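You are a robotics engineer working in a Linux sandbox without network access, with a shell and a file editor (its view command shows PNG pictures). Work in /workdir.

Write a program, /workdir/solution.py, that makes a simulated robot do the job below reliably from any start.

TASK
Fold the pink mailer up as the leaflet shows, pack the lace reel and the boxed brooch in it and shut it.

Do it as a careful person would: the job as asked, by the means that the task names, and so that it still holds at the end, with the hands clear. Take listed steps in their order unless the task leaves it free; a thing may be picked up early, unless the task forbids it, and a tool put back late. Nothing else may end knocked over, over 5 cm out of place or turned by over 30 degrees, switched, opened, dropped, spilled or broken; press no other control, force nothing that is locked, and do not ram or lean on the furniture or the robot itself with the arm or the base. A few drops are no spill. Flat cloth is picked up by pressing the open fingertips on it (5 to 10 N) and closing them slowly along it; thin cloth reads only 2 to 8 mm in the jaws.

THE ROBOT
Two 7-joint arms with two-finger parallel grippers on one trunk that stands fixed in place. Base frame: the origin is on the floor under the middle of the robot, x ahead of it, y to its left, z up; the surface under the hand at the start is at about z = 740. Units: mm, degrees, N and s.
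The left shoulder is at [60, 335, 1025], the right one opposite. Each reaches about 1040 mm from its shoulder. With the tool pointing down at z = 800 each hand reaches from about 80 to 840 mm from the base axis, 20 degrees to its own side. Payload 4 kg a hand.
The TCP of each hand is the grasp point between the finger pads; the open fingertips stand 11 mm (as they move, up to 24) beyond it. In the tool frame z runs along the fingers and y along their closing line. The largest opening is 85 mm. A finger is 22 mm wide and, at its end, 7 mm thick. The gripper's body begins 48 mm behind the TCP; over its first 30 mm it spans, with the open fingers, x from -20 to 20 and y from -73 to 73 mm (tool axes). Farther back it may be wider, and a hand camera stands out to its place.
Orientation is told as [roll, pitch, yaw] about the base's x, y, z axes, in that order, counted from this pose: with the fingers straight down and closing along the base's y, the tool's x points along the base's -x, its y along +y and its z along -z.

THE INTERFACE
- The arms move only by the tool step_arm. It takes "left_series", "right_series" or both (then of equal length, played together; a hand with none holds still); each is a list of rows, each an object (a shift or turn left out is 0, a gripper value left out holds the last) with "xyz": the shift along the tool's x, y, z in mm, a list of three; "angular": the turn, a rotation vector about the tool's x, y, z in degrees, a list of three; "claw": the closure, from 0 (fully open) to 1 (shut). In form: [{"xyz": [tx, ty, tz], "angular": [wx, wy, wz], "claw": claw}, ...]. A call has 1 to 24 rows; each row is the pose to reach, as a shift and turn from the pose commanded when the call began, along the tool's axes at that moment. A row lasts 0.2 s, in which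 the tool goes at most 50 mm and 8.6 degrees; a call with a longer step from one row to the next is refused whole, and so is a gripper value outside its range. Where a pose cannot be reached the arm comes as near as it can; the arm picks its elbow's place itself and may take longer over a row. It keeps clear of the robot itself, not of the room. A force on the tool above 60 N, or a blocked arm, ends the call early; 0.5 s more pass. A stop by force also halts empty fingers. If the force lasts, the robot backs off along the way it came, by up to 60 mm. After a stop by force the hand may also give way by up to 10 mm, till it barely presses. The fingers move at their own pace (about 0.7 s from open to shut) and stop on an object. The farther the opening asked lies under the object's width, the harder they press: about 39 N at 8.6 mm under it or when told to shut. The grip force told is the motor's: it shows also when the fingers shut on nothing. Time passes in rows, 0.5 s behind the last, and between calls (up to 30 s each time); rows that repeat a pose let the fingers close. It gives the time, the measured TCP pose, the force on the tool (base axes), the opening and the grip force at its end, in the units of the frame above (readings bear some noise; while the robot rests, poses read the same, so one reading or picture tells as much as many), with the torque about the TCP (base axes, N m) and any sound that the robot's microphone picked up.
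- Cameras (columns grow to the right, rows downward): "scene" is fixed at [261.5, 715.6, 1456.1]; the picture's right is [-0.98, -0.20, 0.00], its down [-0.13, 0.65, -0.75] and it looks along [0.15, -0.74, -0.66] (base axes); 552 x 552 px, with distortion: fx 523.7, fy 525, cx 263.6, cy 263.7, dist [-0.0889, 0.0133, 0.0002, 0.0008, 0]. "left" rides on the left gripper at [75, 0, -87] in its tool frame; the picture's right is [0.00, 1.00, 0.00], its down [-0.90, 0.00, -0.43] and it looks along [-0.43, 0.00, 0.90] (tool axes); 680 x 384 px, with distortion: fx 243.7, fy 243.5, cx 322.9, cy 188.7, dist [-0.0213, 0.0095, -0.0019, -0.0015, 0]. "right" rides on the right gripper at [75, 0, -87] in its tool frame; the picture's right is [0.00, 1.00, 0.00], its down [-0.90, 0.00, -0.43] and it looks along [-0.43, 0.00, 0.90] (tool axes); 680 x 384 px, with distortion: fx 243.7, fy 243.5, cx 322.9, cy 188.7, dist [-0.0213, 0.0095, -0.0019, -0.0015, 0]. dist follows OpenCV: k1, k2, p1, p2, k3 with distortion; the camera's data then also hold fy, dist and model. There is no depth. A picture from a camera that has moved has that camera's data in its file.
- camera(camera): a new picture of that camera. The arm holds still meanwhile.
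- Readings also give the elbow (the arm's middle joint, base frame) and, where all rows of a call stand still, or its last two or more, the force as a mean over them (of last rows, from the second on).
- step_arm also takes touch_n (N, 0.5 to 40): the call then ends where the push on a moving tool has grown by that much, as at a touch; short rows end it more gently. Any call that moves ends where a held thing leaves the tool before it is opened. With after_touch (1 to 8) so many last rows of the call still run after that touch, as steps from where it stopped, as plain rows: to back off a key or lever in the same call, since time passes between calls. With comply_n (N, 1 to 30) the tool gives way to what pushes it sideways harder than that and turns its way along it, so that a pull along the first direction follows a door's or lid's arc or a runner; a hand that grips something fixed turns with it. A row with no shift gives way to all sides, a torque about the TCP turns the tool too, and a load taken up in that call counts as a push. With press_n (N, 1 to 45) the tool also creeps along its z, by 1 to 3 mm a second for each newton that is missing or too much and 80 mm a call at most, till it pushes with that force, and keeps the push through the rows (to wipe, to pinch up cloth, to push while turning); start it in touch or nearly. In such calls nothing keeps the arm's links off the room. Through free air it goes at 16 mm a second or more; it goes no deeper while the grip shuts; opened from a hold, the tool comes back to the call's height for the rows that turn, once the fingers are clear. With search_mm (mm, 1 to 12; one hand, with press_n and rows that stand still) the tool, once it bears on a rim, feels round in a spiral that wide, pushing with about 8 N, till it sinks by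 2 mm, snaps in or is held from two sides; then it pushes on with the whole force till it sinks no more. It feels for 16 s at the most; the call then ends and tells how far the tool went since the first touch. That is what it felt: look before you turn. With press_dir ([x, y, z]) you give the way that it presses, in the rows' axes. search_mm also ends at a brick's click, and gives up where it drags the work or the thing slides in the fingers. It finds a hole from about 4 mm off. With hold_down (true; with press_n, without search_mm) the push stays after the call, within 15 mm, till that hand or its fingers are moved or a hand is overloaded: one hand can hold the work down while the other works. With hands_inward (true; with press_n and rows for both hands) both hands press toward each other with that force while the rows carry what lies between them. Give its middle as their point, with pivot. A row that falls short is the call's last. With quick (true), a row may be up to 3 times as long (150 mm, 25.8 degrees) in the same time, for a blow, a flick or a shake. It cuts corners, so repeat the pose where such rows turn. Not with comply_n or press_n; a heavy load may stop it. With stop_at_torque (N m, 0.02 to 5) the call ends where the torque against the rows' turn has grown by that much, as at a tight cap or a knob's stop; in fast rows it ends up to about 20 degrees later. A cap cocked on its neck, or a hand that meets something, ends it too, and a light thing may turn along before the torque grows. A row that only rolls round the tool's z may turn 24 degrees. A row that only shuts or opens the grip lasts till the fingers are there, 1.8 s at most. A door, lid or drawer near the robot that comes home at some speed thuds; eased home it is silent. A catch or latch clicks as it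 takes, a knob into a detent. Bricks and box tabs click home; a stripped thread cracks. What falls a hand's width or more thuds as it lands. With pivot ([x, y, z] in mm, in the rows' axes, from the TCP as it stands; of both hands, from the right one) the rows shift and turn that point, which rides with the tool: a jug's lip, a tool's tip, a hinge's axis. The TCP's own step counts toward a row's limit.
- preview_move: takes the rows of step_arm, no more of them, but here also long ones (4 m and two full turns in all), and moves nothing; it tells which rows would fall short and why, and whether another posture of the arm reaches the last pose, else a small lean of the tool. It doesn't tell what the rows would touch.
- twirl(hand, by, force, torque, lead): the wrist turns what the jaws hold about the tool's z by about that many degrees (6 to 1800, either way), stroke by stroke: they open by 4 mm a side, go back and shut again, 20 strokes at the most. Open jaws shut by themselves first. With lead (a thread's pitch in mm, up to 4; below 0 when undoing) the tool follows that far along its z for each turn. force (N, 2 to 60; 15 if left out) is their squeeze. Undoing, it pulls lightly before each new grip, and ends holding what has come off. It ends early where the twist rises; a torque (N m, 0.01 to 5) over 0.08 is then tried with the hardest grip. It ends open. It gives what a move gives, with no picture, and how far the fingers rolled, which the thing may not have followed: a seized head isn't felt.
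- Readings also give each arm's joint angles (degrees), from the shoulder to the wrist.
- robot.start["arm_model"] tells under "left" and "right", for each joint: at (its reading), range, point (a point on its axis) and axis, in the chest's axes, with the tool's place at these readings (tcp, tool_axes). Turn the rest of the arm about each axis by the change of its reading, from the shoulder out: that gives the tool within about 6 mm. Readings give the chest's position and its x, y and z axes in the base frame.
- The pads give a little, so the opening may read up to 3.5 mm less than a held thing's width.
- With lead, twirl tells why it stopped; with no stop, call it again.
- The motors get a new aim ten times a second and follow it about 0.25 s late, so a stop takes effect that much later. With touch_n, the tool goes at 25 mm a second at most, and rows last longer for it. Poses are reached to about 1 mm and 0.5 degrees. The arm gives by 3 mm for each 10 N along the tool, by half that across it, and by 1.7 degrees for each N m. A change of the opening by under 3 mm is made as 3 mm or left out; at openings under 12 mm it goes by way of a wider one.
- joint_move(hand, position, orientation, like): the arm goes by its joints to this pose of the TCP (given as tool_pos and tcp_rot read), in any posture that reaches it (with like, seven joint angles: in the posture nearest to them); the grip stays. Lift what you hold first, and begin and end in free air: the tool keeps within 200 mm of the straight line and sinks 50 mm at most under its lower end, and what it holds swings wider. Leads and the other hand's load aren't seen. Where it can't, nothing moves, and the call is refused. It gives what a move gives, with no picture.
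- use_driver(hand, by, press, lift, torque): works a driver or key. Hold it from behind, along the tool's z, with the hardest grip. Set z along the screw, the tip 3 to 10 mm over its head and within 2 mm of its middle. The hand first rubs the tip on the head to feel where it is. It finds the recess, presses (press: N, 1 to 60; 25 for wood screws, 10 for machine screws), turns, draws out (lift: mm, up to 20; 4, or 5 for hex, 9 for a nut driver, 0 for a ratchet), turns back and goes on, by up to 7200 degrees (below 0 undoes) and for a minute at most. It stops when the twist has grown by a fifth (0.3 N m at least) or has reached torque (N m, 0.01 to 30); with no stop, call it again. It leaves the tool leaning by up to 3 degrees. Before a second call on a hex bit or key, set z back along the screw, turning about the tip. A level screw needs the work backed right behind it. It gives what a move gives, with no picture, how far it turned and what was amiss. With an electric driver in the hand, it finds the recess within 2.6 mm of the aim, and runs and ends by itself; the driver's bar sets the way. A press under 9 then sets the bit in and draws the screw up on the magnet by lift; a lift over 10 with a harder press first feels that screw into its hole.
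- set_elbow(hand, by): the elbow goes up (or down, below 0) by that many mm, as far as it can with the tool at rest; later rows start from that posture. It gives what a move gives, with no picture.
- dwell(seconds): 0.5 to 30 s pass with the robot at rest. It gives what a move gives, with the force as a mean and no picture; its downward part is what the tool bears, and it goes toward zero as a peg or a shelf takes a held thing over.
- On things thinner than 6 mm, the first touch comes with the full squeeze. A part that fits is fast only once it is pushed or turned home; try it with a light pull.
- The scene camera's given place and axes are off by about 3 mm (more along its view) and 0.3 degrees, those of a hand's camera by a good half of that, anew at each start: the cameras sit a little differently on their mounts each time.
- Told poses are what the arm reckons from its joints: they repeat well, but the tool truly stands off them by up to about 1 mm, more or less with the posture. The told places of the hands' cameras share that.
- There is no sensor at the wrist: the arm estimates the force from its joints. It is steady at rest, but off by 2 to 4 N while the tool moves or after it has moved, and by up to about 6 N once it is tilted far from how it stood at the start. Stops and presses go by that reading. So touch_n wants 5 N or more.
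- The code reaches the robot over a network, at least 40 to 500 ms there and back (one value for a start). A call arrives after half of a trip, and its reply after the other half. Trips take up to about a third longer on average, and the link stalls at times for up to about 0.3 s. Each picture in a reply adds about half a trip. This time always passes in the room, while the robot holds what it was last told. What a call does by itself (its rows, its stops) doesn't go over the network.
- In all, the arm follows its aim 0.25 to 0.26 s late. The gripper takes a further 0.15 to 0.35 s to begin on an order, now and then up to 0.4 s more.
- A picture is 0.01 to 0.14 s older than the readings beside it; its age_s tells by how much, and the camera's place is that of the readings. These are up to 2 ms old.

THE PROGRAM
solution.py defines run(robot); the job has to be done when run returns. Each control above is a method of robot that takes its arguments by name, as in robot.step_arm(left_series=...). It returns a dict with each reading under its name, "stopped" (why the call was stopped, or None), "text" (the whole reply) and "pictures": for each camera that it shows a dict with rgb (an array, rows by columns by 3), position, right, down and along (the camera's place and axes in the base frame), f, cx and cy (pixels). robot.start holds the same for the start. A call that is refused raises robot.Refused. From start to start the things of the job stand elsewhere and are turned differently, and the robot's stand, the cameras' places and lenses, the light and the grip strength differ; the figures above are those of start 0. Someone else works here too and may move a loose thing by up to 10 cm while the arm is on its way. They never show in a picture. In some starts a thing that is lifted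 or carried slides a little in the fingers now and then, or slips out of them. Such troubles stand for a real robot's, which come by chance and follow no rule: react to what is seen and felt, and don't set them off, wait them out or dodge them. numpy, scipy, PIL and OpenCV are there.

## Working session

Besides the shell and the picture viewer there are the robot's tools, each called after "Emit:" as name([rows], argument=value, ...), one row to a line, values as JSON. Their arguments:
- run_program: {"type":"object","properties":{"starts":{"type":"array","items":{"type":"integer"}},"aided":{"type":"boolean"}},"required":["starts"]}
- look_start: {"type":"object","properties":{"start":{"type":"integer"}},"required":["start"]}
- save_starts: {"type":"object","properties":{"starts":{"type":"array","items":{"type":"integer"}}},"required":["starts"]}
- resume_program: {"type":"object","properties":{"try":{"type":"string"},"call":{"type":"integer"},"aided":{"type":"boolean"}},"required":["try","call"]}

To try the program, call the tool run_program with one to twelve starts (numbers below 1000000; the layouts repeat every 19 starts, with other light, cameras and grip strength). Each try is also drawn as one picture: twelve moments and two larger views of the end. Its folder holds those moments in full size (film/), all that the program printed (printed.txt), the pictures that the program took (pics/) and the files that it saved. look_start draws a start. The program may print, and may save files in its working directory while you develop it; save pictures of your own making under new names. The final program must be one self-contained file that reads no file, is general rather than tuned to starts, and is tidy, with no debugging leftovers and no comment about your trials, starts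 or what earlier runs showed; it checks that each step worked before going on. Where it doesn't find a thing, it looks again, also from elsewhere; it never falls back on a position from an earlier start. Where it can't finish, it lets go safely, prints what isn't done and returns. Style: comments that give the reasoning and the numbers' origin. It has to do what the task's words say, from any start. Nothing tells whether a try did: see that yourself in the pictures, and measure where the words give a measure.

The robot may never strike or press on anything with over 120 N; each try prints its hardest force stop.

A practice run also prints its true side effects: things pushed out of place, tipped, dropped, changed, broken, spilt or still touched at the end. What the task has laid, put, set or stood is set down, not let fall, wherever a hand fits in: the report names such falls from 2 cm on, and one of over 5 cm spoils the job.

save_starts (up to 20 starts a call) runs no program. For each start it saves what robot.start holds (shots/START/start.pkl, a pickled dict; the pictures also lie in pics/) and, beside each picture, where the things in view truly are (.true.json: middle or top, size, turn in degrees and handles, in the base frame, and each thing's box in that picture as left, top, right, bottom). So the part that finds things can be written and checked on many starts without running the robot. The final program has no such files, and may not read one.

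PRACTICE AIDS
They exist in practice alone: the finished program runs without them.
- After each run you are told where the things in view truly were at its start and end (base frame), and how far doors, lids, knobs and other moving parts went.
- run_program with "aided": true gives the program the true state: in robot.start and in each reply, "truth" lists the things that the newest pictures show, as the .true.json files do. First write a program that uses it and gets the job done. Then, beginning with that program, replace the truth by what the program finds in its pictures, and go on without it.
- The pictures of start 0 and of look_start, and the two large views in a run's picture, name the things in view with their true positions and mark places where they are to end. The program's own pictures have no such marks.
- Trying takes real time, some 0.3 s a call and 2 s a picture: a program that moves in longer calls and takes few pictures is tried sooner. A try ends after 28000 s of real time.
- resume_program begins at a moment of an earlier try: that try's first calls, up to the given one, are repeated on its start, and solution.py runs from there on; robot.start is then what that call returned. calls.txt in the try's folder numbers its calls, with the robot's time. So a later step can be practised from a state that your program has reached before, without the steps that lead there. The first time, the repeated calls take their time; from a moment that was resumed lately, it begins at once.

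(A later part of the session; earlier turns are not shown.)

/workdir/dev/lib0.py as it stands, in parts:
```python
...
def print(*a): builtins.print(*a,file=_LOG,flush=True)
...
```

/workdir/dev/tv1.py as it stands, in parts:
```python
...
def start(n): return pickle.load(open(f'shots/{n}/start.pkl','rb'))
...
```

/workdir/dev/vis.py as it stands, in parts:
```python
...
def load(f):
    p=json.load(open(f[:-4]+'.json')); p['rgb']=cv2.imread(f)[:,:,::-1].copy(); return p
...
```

```bash
cd /workdir; python3 - <<'E'
import pickle,numpy as np
s=pickle.load(open('shots/0/start.pkl','rb'))
for h in ('left','right'):
    m=s['arm_model'][h]
    print(h,m if not isinstance(m,dict) else {k:v for k,v in m.items()})
E
head -c 1500 runs/047_start0/calls.txt; echo; cat runs/047_start0/log.txt | cut -c1-200; cat dev/e2[3-7].py
```

```text
left {'at': [-1.93, 17.78, -36.51, 87.09, 10.71, 78.64, 144.6], 'range': [[-175.0, 175.0], [-126.0, 126.0], [-175.0, 175.0], [2.0, 145.0], [-175.0, 175.0], [-117.0, 117.0], [-175.0, 175.0]], 'point': [[60.0, 330.0, -128.4], [59.8, 335.4, 0.0], [123.8, 343.9, 200.3], [184.6, 340.8, 401.8], [347.8, 217.3, 362.0], [432.3, 157.0, 341.1], [432.3, 156.9, 173.7]], 'axis': [[0.0, 0.0, -1.0], [-0.0337, 0.9994, 0.0], [0.3052, 0.0103, 0.9522], [0.5392, 0.8224, -0.1817], [0.7994, -0.5676, -0.1968], [0.579, 0.8153, 0.0005], [0.0005, 0.0003, -1.0]], 'slides': [False, False, False, False, False, False, False], 'tcp': [432.4, 156.9, 31.6], 'tool_axes': [[-1.0, -0.0003, -0.0005], [-0.0003, 1.0, 0.0003], [0.0005, 0.0003, -1.0]]}
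right {'at': [-23.87, 29.66, -58.56, 84.54, 25.38, 79.98, 144.22], 'range': [[-175.0, 175.0], [-126.0, 126.0], [-175.0, 175.0], [2.0, 145.0], [-175.0, 175.0], [-117.0, 117.0], [-175.0, 175.0]], 'point': [[60.0, -330.0, -128.4], [57.8, -334.9, 0.0], [150.4, -382.9, 182.8], [242.7, -420.0, 368.3], [406.3, -295.2, 334.7], [490.9, -234.2, 316.3], [490.7, -234.0, 148.8]], 'axis': [[0.0, 0.0, 1.0], [0.4046, 0.9145, 0.0], [-0.4525, 0.2002, -0.869], [-0.467, 0.777, 0.4222], [-0.7993, -0.5751, 0.1742], [-0.584, 0.8118, 0.0002], [0.0002, -0.0001, 1.0]], 'slides': [False, False, False, False, False, False, False], 'tcp': [490.7, -234.0, 6.8], 'tool_axes': [[-1.0, 0.0009, 0.0002], [0.0009, 1.0, 0.0001], [-0.0002, 0.0001, -1.0]]}
1 2.7 s step_arm
2 4.2 s step_arm
3 6.5 s step_arm
4 9.9 s step_arm
5 11.3 s step_arm
6 13.6 s step_arm
7 15.9 s step_arm
8 18.3 s step_arm
9 18.6 s camera
10 21.3 s step_arm
11 23.6 s step_arm
12 23.9 s camera
13 26.4 s step_arm
14 27.9 s step_arm
15 30.1 s step_arm
16 32.0 s step_arm
17 33.9 s step_arm
18 37.7 s dwell
19 40.2 s step_arm
20 44.9 s step_arm
21 46.3 s step_arm
22 47.8 s step_arm
23 49.8 s step_arm
24 52.1 s step_arm
25 52.5 s camera
26 55.1 s step_arm
27 57.3 s step_arm
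28 58.8 s step_arm
29 59.1 s camera
30 63.1 s step_arm
31 65.1 s step_arm
32 67.4 s step_arm
33 67.8 s camera
34 70.8 s step_arm
35 72.9 s step_arm
36 75.3 s step_arm
37 77.6 s step_arm
38 79.3 s step_arm
39 80.9 s step_arm
40 82.1 s step_arm
41 82.5 s camera
42 84.1 s step_arm
43 85.6 s step_arm
44 86.9 s step_arm
45 88.5 s step_arm
46 90.3 s step_arm
47 91.8 s step_arm
48 93.2 s step_arm
49 93.6 s camera
50 96.1 s step_arm
51 101.9 s step_arm
52 104.5 s step_arm
53 105.5 s step_arm
54 105.9 s camera
55 108.4 s step_arm
56 111.0 s step_arm
57 112.6 s step_arm
58 114.4 s step_arm
59 116.1 s step_arm
60 117.7 s step_arm
61 118.8 s step_arm
62 122.8 s step_arm
63 125.2 s step_arm
64 126.7 s step_arm
65 129.8 s step_arm
66 132.0 s step_arm
67 134.2 s step_arm
68 136.6 s step_arm
69 139.4 s step_arm
70 141.5 s step_arm
71 143.7 s step_arm
72 145.6 s step_arm
73 146.8 s step_arm
74 147.2 s camera
75 149.2 s step_arm
76 150.6 s step_arm
77 151.9 s step_arm
78 154.4 s step_arm
79 156.0 s step_arm
80 1
hold t=127 F[ 0.   6.6 20.7] e[0. 0. 0.] [430.0, -19.0, 741.0] -90.0 0 bw=90 fw=90 lfe=89 liw=85 low=90 lwt=95 rfe=-42 riw=1 row=1 rwt=1
released t=130 F[-1.2  3.9  3.5] e[ 1.  -1.8 -7. ] [430.0, -19.0, 742.0] -90.0 0 bw=90 fw=90 lfe=89 liw=85 low=90 lwt=95 rfe=-42 riw=1 row=1 rwt=1
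35 t=132 F[1.3 1.1 2.9] e[0.3 0.2 0.7] [429.0, -20.0, 742.0] -90.0 0 bw=90 fw=90 lfe=89 liw=85 low=90 lwt=95 rbe=30 rfe=-42 riw=1 row=1 rwt=1
in t=134 F[-2.9  1.   2. ] e[-0.5  0.4  0.3] [429.0, -20.0, 742.0] -90.0 0 bw=89 fw=90 lfe=89 liw=85 low=90 lwt=95 rbe=163 rfe=-42 riw=1 row=1 rwt=1
out t=137 F[-0.6  1.1  3.7] e[-0.1 -0.7 -0.2] [429.0, -20.0, 742.0] -90.0 0 bw=89 fw=90 lfe=89 liw=85 low=90 lwt=95 rbe=85 rfe=-42 riw=1 row=1 rwt=1
35 t=139 F[ 2.8 -7.6  5.6] e[ 5.3 -5.1  0.1] [430.0, -18.0, 742.0] -90.0 1 bw=89 fw=90 lfe=90 liw=85 low=90 lwt=95 rbe=85 rfe=31 riw=1 row=1 rwt=1
in t=142 F[0.3 2.6 3.5] e[ 0.   0.5 -0.2] [430.0, -18.0, 742.0] -90.0 1 bw=89 fw=90 lfe=89 liw=85 low=90 lwt=95 rbe=96 rfe=161 riw=1 row=1 rwt=1
out t=144 F[-2.2  4.7  3. ] e[ 0.  -0.2  0.1] [430.0, -19.0, 742.0] -90.0 0 bw=89 fw=90 lfe=89 liw=85 low=90 lwt=95 rbe=85 rfe=84 riw=1 row=1 rwt=1
rolled t=146 F[-0.5  1.6  3.6] e[-0.1 -0.2 -1. ] [428.0, -16.0, 755.0] -90.0 9 bw=89 fw=90 lfe=89 liw=85 low=90 lwt=95 rbe=85 rfe=84 riw=1 row=-1
under t=147 F[-0.9  0.   3.5] e[ 0.3  0.4 -0.5] [428.0, -16.0, 755.0] -90.0 9 bw=89 fw=90 lfe=89 liw=85 low=90 lwt=95 rbe=85 rfe=84 riw=1 row=-1
down t=151 F[-0.7  0.   3.8] e[ 0.1 -0.2 -0.1] [429.0, -20.0, 742.0] -90.0 0 bw=89 fw=90 lfe=89 liw=85 low=90 lwt=95 rbe=85 rfe=84 riw=5 row=10 rwt=6
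25 t=152 F[-0.8  1.4  2.4] e[-0.2 -0.2 -0.1] [429.0, -20.0, 742.0] -90.0 0 bw=89 fw=90 lfe=89 liw=85 low=90 lwt=95 rbe=85 rfe=84 riw=7 row=20 rwt=8
55 t=154 F[-2.4  1.3  2.5] e[ 0.7 -0.8 -0.5] [429.0, -20.0, 742.0] -90.0 0 bw=89 fw=90 lfe=90 liw=85 low=90 lwt=95 rbe=86 rfe=86 riw=6 row=53 rwt=6
85 t=156 F[-0.9  1.4  2.6] e[ 0.2 -0.7 -0.4] [429.0, -20.0, 742.0] -90.0 0 bw=89 fw=90 lfe=89 liw=85 low=90 lwt=95 rbe=89 rfe=89 riw=5 row=84 rwt=6
112 t=158 F[-0.6 -1.3  5.5] e[ 0.7 -1.7  0.8] [429.0, -20.0, 742.0] -90.0 0 bw=89 fw=90 lfe=89 liw=85 low=90 lwt=95 rbe=90 rfe=90 riw=10 row=90 rwt=50
125 t=159 F[-1.1  1.1  3.7] e[0.1 0.1 0.2] [429.0, -20.0, 742.0] -90.0 0 bw=89 fw=90 lfe=89 liw=85 low=90 lwt=95 rbe=90 rfe=90 riw=9 row=90 rwt=89
rest t=162 F[-0.6  1.4  3.1] e[ 0.2 -0.5 -1. ] [429.0, -21.0, 742.0] -90.0 0 bw=89 fw=90 lbe=89 lfe=89 liw=85 low=90 lwt=95 rbe=90 rfe=86 riw=2 row=47 rwt=45
w2b t=168 F[0.5 0.5 4.2] e[-0.6 -0.5 -0.2] [429.0, -21.0, 742.0] -90.0 0 bw=89 fw=90 lbe=89 lfe=89 liw=85 low=90 lwt=95 rbe=89 rfe=89 riw=3 row=89 rwt=61
over t=170 F[-1.1 -1.2  4.3] e[0.4 0.8 2.5] [429.0, -21.0, 742.0] -90.0 0 bw=89 fw=90 lbe=89 lfe=89 liw=85 low=90 lwt=95 rbe=90 rfe=90 riw=47 row=90 rwt=99
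shut t=173 F[-1.2 -0.9  8.4] e[ 0.  -2.4  2.7] [429.0, -23.0, 742.0] -90.0 0 bw=89 fw=90 lbe=89 lfe=89 liw=85 low=90 lwt=95 rbe=90 rfe=90 riw=110 row=90 rwt=70
 t=173.0 l p[378.8  29.5 798.2] e[ 0.5 -3.1 -0.6] F[ 0.6  1.7 20.8] g2.9/34 | r p[ 417.8 -103.4  788.9] e[ 0.  -2.4  2.7] F[-1.2 -0.9  8.4] g9.1/39
free t=176 F[-1.6  0.   1.8] e[-0.1  0.2 -0.1] [429.0, -23.0, 742.0] -90.0 0 bw=89 fw=90 lbe=89 lfe=89 liw=85 low=90 lwt=95 rbe=90 rfe=90 riw=102 row=90 rwt=78
  SOUND heard click
  TEXT ['heard: click']
press t=180 F[-1.9  1.8 12.5] e[0. 0. 0.] [429.0, -23.0, 741.0] -90.0 0 bw=89 fw=90 lbe=89 lfe=89 liw=85 low=90 lwt=95 rbe=89 rfe=89 riw=85 row=90 rwt=95
def run(robot):
    b=Bot(robot); b.cam('scene'); M=true_frame(b); b.ang()
    X=lambda v,z,el=98: M.tip((-28,v,z),side(1,el,0),1,tx=11)
    b.go(left=[X(83,90,45),X(125,85,42),X(160,75,40)])
    unpinch(b,M,-1); b.rep('free'); hold_ears(b,M,-1); M=true_frame(b)
    wall1b(b,M,1); wall2(b,M,1)
def run(robot):
    b=Bot(robot); b.cam('scene'); M=true_frame(b); b.ang()
    wall0(b,M,1,[M.tip((60,220,70),side(1,26,0),1)]); M=true_frame(b); wall2(b,M,1)
def run(robot):
    b=Bot(robot); M=true_frame(b); b.ang(); carry(b,M,Fr((311,-20),0)); M=true_frame(b)
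    front(b,M); M=true_frame(b); back(b,M); M=true_frame(b); pinch_back(b,M)
def run(robot):
    b=Bot(robot); b.cam('scene'); b.ang()
    for name,R1,kw,l0,k,r0 in (('rot',R0,dict(tx=-11),8,1,53),('lean20',R0,dict(tx=-11),20,0,53),('lean0',R0,dict(tx=-11),0,0,53),('yface',side(-1,90,0),dict(ty=7),10,1,53)):
        M=true_frame(b); print(name, R1@V(kw.get('tx',0),kw.get('ty',0),0))
        F=lambda x,z,lean=l0: M.tip((x,-26,z),ry(lean)@R1,1,**kw)
        arc=lambda a,r: F(-51.6-r*np.cos(np.radians(a)),r*np.sin(np.radians(a))-1.5,l0+k*a)
        b.go(right=[F(-125,10),F(-122,-1.5),F(-116,-1.5)]); b.rep('down')
        for a in (0,5,9,13,17,22,30):
            b.go(right=arc(a,r0),mm=20); b.rep(a)
            if a>8 and A_(b,'fw')<2: break
        else: break
        b.go(right=F(-125,30))
def run(robot):
    b=Bot(robot); M=true_frame(b); pinch_front(b,M,1); unpinch_back(b,M,-1); M=true_frame(b)
    ear(b,M,-1,1); ear(b,M,-1,-1,u0=112)
    wall0(b,M,-1,[M.tip((-22,-240,50),side(-1,33,0),1)],ax=83,roll=10); M=true_frame(b); wall2(b,M,-1); wall3(b,M,-1)
```

```bash
cd /workdir; for r in 041 042 043 044 045 046 048 049; do echo "== $r"; awk '/^def run\(/{p=1} p' runs/${r}_start0/solution.py | cut -c1-260; done; for r in 042 043 044 045; do echo "== $r"; cut -c1-170 runs/${r}_start0/log.txt; done
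```

```text
== 041
def run(robot):
    b=Bot(robot); M=true_frame(b); b.ang(); carry(b,M,Fr((311,-20),0)); M=true_frame(b)
    front(b,M); M=true_frame(b); back(b,M); M=true_frame(b); pinch_back(b,M)
== 042
def run(robot):
    b=Bot(robot); M=true_frame(b); back0(b,M); b.cam('right'); M=true_frame(b)
    front(b,M); M=true_frame(b); pinch_back(b,M); M=true_frame(b); drag(b,M,Fr((430,-20),0),'right'); b.cam('left')
== 043
def run(robot):
    b=Bot(robot); M=true_frame(b); pinch_back(b,M); M=true_frame(b); drag(b,M,Fr((430,-20),0),'right'); b.cam('left')
    M=true_frame(b); ear(b,M,1,1,pre=[M.tip((84,170,90),side(1,28,0,-16),1)]); b.cam('left'); ear(b,M,1,-1,u0=112); b.cam('left')
== 044
def run(robot):
    b=Bot(robot); M=true_frame(b); nudge(b,M,1); wall0(b,M,1,[M.tip((-22,240,50),side(1,26,0),1)]); M=true_frame(b); wall2(b,M,1)
== 045
def run(robot):
    b=Bot(robot); M=true_frame(b); wall0(b,M,1,[M.tip((-22,240,50),side(1,33,0),1)]); M=true_frame(b); wall2(b,M,1)
== 046
def run(robot):
    b=Bot(robot); M=true_frame(b); R=ry(-15)@R0
    b.go(left=[M.tip((-10,78,95),R,1)]*3+[M.tip((0,74,72),R,1)]); print(b.last['text']); print(b.last.keys())
    for n in (6,12,20):
        b.press('left',n,rows=4,hold=False); b.rep('press',"left"); print(b.last['text'][-200:])
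    b.lift('left'); b.rep('up','left')
== 048
def run(robot):
    b=Bot(robot); M=true_frame(b); b.sync('left')
    b.go(left=[(None,None,claw(35))]*3+[M.tip((-52,66,90),side(1,60,0),claw(35)),M.tip((-40,150,130),side(1,75,45),claw(60))],right=M.tip((-20,-200,150),R0,0)); b.sync('left'); b.cam('scene'); b.cam('right'); b.cam('left')
    t=b.T['lace reel']; pack(b,M,1,t['centre'],0,18,29,17,0)
    b.go(left=M.tip((-20,220,150),R0,1))
    t=b.T['boxed brooch']; pack(b,M,-1,t['centre'],(t['yaw']+45)%90-45,-4,28,0,-11)
    b.cam('right'); M=true_frame(b); pinch_lid(b,M); M=true_frame(b); tuck(b,M); wing(b,M,1,140,[M.tip((40,150,190),side(1,50,45),1)]); pinch_wing(b,M); unpinch_lid(b,M); wing(b,M,-1,172,hold=1); close1(b,M)
== 049
def run(robot):
    b=Bot(robot); M=true_frame(b); b.sync('left'); b.go(left=(None,None,claw(35)))
    b.go(left=[M.tip((-52,66,90),side(1,60,0),claw(35)),M.tip((-40,150,130),side(1,75,0),claw(60))],right=M.tip((-20,-200,150),R0,0)); b.sync('left'); M=true_frame(b)
    t=b.T['lace reel']; pack(b,M,1,t['centre'],75,18,29,17,0)
    b.go(left=M.tip((-20,220,150),R0,1))
    t=b.T['boxed brooch']; pack(b,M,-1,t['centre'],(t['yaw']+45)%90-45,-4,28,0,-11)
    b.cam('right'); M=true_frame(b); pinch_lid(b,M); M=true_frame(b); tuck(b,M); wing(b,M,1,140,[M.tip((40,150,190),side(1,50,45),1)]); pinch_wing(b,M); unpinch_lid(b,M); wing(b,M,-1,172,hold=1); close1(b,M)
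== 042
hold t=11 F[-0.2 -0.2  2.1] e[-0.3 -0.2  0.1] [318.0, -20.0, 742.0] -88.0 0 
32 t=14 F[-4.6  0.1  1.4] e[-1.5 -0.9  0.7] [326.0, -20.0, 767.0] -87.0 29 bw=29 fw=8 low=1
96 t=16 F[-2.6 -0.6  2.1] e[-0.  -0.1 -0.6] [374.0, -18.0, 793.0] -87.0 94 bw=94 fw=5 low=1
rest t=18 F[0.3 1.3 0.7] e[-0.3 -0.9 -0.3] [333.0, -20.0, 778.0] -87.0 44 bw=43 fw=1 low=1
flat t=24 F[-0.9 -1.3  1.9] e[-0.9 -1.  -0.2] [316.0, -15.0, 741.0] -88.0 0 bw=39 fw=1
hold t=28 F[-1.6  0.2  1.4] e[-0.6 -0.1  0.3] [316.0, -16.0, 741.0] -88.0 0 bw=39 fw=1
f50 t=30 F[-6.5 -1.1  1.3] e[-2.7 -0.8  0.7] [317.0, -16.0, 741.0] -87.0 0 bw=39 fw=52
f140 t=32 F[-6.1  1.3  3.7] e[-3.2  0.2  0.6] [317.0, -16.0, 741.0] -87.0 0 bw=39 fw=136 lfe=-3 rfe=-3
f160 t=34 F[-8.5 -0.4 17.4] e[-2.9  0.4  5.8] [317.0, -16.0, 741.0] -87.0 0 bw=39 fw=161 lfe=-74 rfe=-74
held t=38 F[-8.2 -0.7 16.3] e[-2.6  0.3  5.3] [317.0, -16.0, 741.0] -87.0 0 bw=39 fw=161 lfe=-78 rfe=-78
free t=40 F[-1.   1.1 -0.4] e[-0.9 -0.5  0.1] [317.0, -16.0, 741.0] -87.0 0 bw=39 fw=92 lfe=-42 rfe=-42
  NEAR left 255
in t=45 F[-0.6  2.6  3. ] e[-0.6  0.3 -0.8] [317.0, -12.0, 741.0] -87.0 0 bw=38 fw=92 lfe=-42 rfe=-42
hold t=48 F[-1.3 -1.9 23.1] e[-2.9 -0.6  8.5] [293.0, 5.0, 743.0] -90.0 1 bw=60 fw=92 lfe=-42 rbe=-7 rfe=-42 row=2
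 t=48.4 l p[308.  169.2 877.4] e[-0.2 -0.3  0. ] F[-0.1  2.2 -1.3] g0.0/30 | r p[ 370.2 -100.2  789.1] e[-2.9 -0.6  8.5] F[-1.3 -1.9 23.1] g14.8/36
dragged t=52 F[-7.8  0.9 20.1] e[0. 0. 0.] [438.0, -13.0, 742.0] -95.0 1 bw=65 fw=92 lfe=-42 rbe=-12 rfe=-42 row=1
== 043
in t=48 F[-1.5  1.9  2.9] e[ 0.4  0.8 -0.7] [315.0, -16.0, 741.0] -87.0 0 bw=38 fw=92 lfe=-42 rfe=-42
up t=50 F[ 3.6 -6.   3.4] e[ 3.5 -4.1 -1.6] [316.0, -15.0, 741.0] -86.0 0 bw=82 fw=92 lfe=-42 rbe=6 rfe=-42
hold t=52 F[-0.2 -2.3  3.3] e[ 0.8 -1.  -0.4] [316.0, -15.0, 741.0] -86.0 0 bw=89 fw=92 lfe=-42 l=1 rbe=1 rfe=-42
 t=52.1 l p[292.3  28.5 763.9] e[0.3 0.4 0. ] F[-0.7  6.1 21.6] g0.0/30 | r p[ 373.9 -100.6  780.2] e[ 0.8 -1.  -0.4] F[-0.2 -2.3  3.3] g2.9/34
dragged t=59 F[-0.4  1.  19.7] e[0. 0. 0.] [430.0, -21.0, 742.0] -89.0 0 bw=90 fw=92 lfe=-42 rfe=-42
35 t=63 F[ 1.   3.1 -0.6] e[ 0.6  1.4 -0.4] [428.0, -22.0, 742.0] -88.0 0 bw=90 fw=92 lbe=25 lfe=-42 rbe=2 rfe=-42
in t=65 F[-1.3  2.9 -1.2] e[-0.3  0.5 -0.3] [430.0, -21.0, 742.0] -89.0 0 bw=90 fw=92 lbe=159 lfe=-42 rbe=1 rfe=-42
out t=67 F[-0.5  3.3 -0.9] e[-0.3  0.9  0.3] [430.0, -20.0, 742.0] -90.0 0 bw=90 fw=92 lbe=83 lfe=-42 rfe=-42
35 t=71 F[ 0.7  5.7 -0.6] e[ 0.5  1.6 -0.1] [429.0, -26.0, 742.0] -87.0 0 bw=90 fw=92 lbe=83 lfe=30 lwt=1 rbe=3 rfe=-42 row=1
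in t=73 F[ 2.3  3.  -1.2] e[-0.  1.  0.] [431.0, -24.0, 742.0] -89.0 0 bw=90 fw=82 lbe=92 lfe=156 lwt=1 rbe=2 rfe=-42 row=1
out t=75 F[-0.3  3.  -1. ] e[-0.2  0.8  0. ] [431.0, -23.0, 741.0] -89.0 0 bw=90 fw=82 lbe=83 lfe=81 lwt=1 rbe=1 rfe=-42 row=1
== 044
nudge t=78 F[-2.   4.3 -1.1] e[-0.5  0.3  0.3] [432.0, -22.0, 742.0] -90.0 0 bw=90 fw=93 lbe=83 lfe=81 lwt=1 rfe=-42 row=1
nudged t=79 F[ 1.4  2.2 -0.3] e[0.5 0.2 0.3] [432.0, -22.0, 742.0] -90.0 0 bw=90 fw=93 lbe=83 lfe=81 lwt=1 rfe=-42 row=1
rolled t=81 F[ 0.7  3.5 -0.7] e[ 0.4 -0.5 -0.1] [431.0, -22.0, 748.0] -89.0 4 bw=90 fw=93 lbe=83 lfe=81 lwt=1 rfe=-42 row=3 rwt=1
under t=82 F[-3.3 25.6  5.6] e[1.1 9.4 2.8] [436.0, -38.0, 741.0] -88.0 0 bw=90 fw=92 lbe=83 lfe=81 liw=14 lwt=9 rbe=3 rfe=-42 row=1 rwt=1
down t=86 F[-2.5 24.5  4.9] e[1.1 9.2 3.2] [436.0, -38.0, 741.0] -88.0 0 bw=90 fw=92 lbe=83 lfe=81 liw=14 lwt=10 rbe=3 rfe=-42 row=1 rwt=1
25 t=87 F[-1.2 14.3  8.4] e[0.1 4.2 3.9] [435.0, -34.0, 741.0] -88.0 0 bw=90 fw=92 lbe=83 lfe=81 liw=44 lwt=6 rbe=3 rfe=-42 row=1 rwt=1
55 t=89 F[-0.8  4.9 -1.9] e[ 0.3 -0.3 -0.1] [431.0, -25.0, 742.0] -89.0 0 bw=90 fw=92 lbe=83 lfe=81 liw=67 low=16 lwt=13 rbe=1 rfe=-42 row=1 rwt=1
85 t=91 F[-0.6  2.8 -1.9] e[ 0.1 -0.3  0.3] [432.0, -24.0, 742.0] -89.0 0 bw=90 fw=92 lbe=83 lfe=81 liw=35 lwt=-1 rbe=1 rfe=-42 row=1 rwt=1
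112 t=92 F[ 0.   1.8 -0.8] e[ 0.8 -0.   0.2] [432.0, -24.0, 742.0] -90.0 0 bw=90 fw=91 lbe=83 lfe=81 liw=35 lwt=-1 rfe=-42 row=1 rwt=1
125 t=94 F[-0.5  1.2 -1. ] e[ 0.5  0.2 -0.1] [432.0, -23.0, 742.0] -90.0 0 bw=90 fw=91 lbe=83 lfe=81 liw=35 lwt=-1 rfe=-42 row=1 rwt=1
rest t=97 F[ 0.1  1.1 -0.8] e[ 0.6 -0.3  0.3] [432.0, -23.0, 742.0] -90.0 0 bw=90 fw=91 lbe=83 lfe=81 liw=35 lwt=-1 rfe=-42 row=1 rwt=1
w2b t=102 F[-0.1  3.5  0.7] e[ 0.6 -0.6  0.3] [432.0, -23.0, 742.0] -90.0 0 bw=90 fw=90 lbe=86 lfe=86 liw=35 lwt=-2 rfe=-42 row=1 rwt=1
over t=104 F[-0.2  0.1  0.2] e[-0.1  0.1 -0.3] [432.0, -23.0, 742.0] -90.0 0 bw=90 fw=90 lbe=86 lfe=86 liw=35 lwt=-2 rfe=-42 row=1 rwt=1
shut t=107 F[-1.2 -0.7  1.5] e[-0.1 -0.1  0.3] [431.0, -23.0, 742.0] -90.0 0 bw=90 fw=90 lbe=91 lfe=91 liw=28 lwt=-2 rfe=-42 row=1 rwt=1
 t=107.2 l p[420.7  56.9 786.5] e[-0.1 -0.1  0.3] F[-1.2 -0.7  1.5] g2.9/34 | r p[ 483.9 -109.9  779. ] e[-6. 14.  0.] F[ 0.7  1.1 19.1] g2.9/34
free t=109 F[-0.5  0.9 -0.3] e[ 0.4 -0.4  0.1] [431.0, -23.0, 742.0] -90.0 0 bw=90 fw=90 lbe=83 lfe=81 liw=28 lwt=-2 rfe=-42 row=1 rwt=1
== 045
rolled t=81 F[ 0.   3.6 -0.9] e[-0.3 -0.2  0. ] [431.0, -24.0, 760.0] -90.0 8 bw=89 fw=93 lfe=81 lwt=1 rfe=-42 riw=2 row=3 rwt=4
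under t=82 F[ 0.1  3.6 -1. ] e[-0.5  0.2 -0.1] [431.0, -24.0, 760.0] -90.0 8 bw=89 fw=93 lfe=81 lwt=1 rfe=-42 riw=2 row=3 rwt=4
down t=86 F[-0.4  3.4 -0.3] e[-0.5 -0.5 -0.1] [430.0, -22.0, 742.0] -89.0 0 bw=90 fw=93 lfe=81 liw=5 low=10 lwt=6 rfe=-42 riw=1 row=1 rwt=1
25 t=87 F[ 0.   4.2 -2.7] e[-0.2  0.  -0.3] [430.0, -22.0, 742.0] -89.0 0 bw=90 fw=93 lfe=81 liw=7 low=20 lwt=8 rfe=-42 riw=1 row=1 rwt=1
55 t=88 F[ 0.8  4.  -1.9] e[ 0.3 -0.6  0. ] [430.0, -21.0, 742.0] -89.0 0 bw=89 fw=93 lbe=86 lfe=84 liw=6 low=52 lwt=7 rbe=1 rfe=-42 riw=1 row=1 rwt=1
85 t=90 F[-0.1  3.4  0. ] e[0.4 0.5 0.3] [430.0, -21.0, 742.0] -89.0 0 bw=90 fw=93 lbe=89 lfe=89 liw=5 low=84 lwt=6 rbe=1 rfe=-42 riw=1 row=1 rwt=1
112 t=92 F[-0.5  4.7  1.3] e[0.5 0.3 1.1] [430.0, -22.0, 741.0] -89.0 0 bw=90 fw=93 lbe=90 lfe=90 liw=10 low=90 lwt=51 rbe=1 rfe=-42 riw=1 row=1 rwt=1
125 t=93 F[0.7 1.1 2.7] e[-0.2  0.   0.1] [430.0, -22.0, 741.0] -89.0 0 bw=90 fw=86 lbe=90 lfe=90 liw=9 low=90 lwt=91 rbe=1 rfe=-42 riw=1 row=1 rwt=1
rest t=96 F[ 0.6  2.6 -0.5] e[-0.1  0.1 -0.1] [430.0, -21.0, 742.0] -89.0 0 bw=90 fw=86 lbe=89 lfe=83 liw=2 low=47 lwt=46 rbe=1 rfe=-42 riw=1 row=1 rwt=1
w2b t=102 F[0.  3.7 0.1] e[0.  0.3 0. ] [430.0, -21.0, 742.0] -89.0 0 bw=90 fw=85 lbe=89 lfe=89 liw=3 low=90 lwt=61 rfe=-42 riw=1 row=1 rwt=1
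  stopped: stopped in row 8 (left hand): the held thing left the tool; the commanded pose is now the 
over t=106 F[ 0.5 -0.6  1.8] e[-0.1  0.1  0.6] [431.0, -21.0, 741.0] -90.0 0 bw=90 fw=86 lbe=90 lfe=90 liw=50 low=90 lwt=98 rfe=-42 riw=1 row=1 rwt=1
shut t=108 F[-1.3  1.8  5.7] e[-0.2  0.9  2.8] [431.0, -20.0, 741.0] -90.0 0 bw=90 fw=86 lbe=90 lfe=90 liw=110 low=90 lwt=70 rfe=-42 riw=1 row=1 rwt=1
 t=108.4 l p[417.2  59.7 789. ] e[-0.2  0.9  2.8] F[-1.3  1.8  5.7] g9.6/38 | r p[ 482.8 -109.5  779.8] e[-0.1  1.  -0.2] F[-0.6  1.2 20.6] g3.1/34
free t=111 F[0.6 1.7 0.6] e[ 0.6 -0.7  0.2] [431.0, -20.0, 742.0] -90.0 0 bw=90 fw=86 lbe=90 lfe=89 liw=101 low=90 lwt=78 rfe=-42 riw=1 row=1 rwt=1
```

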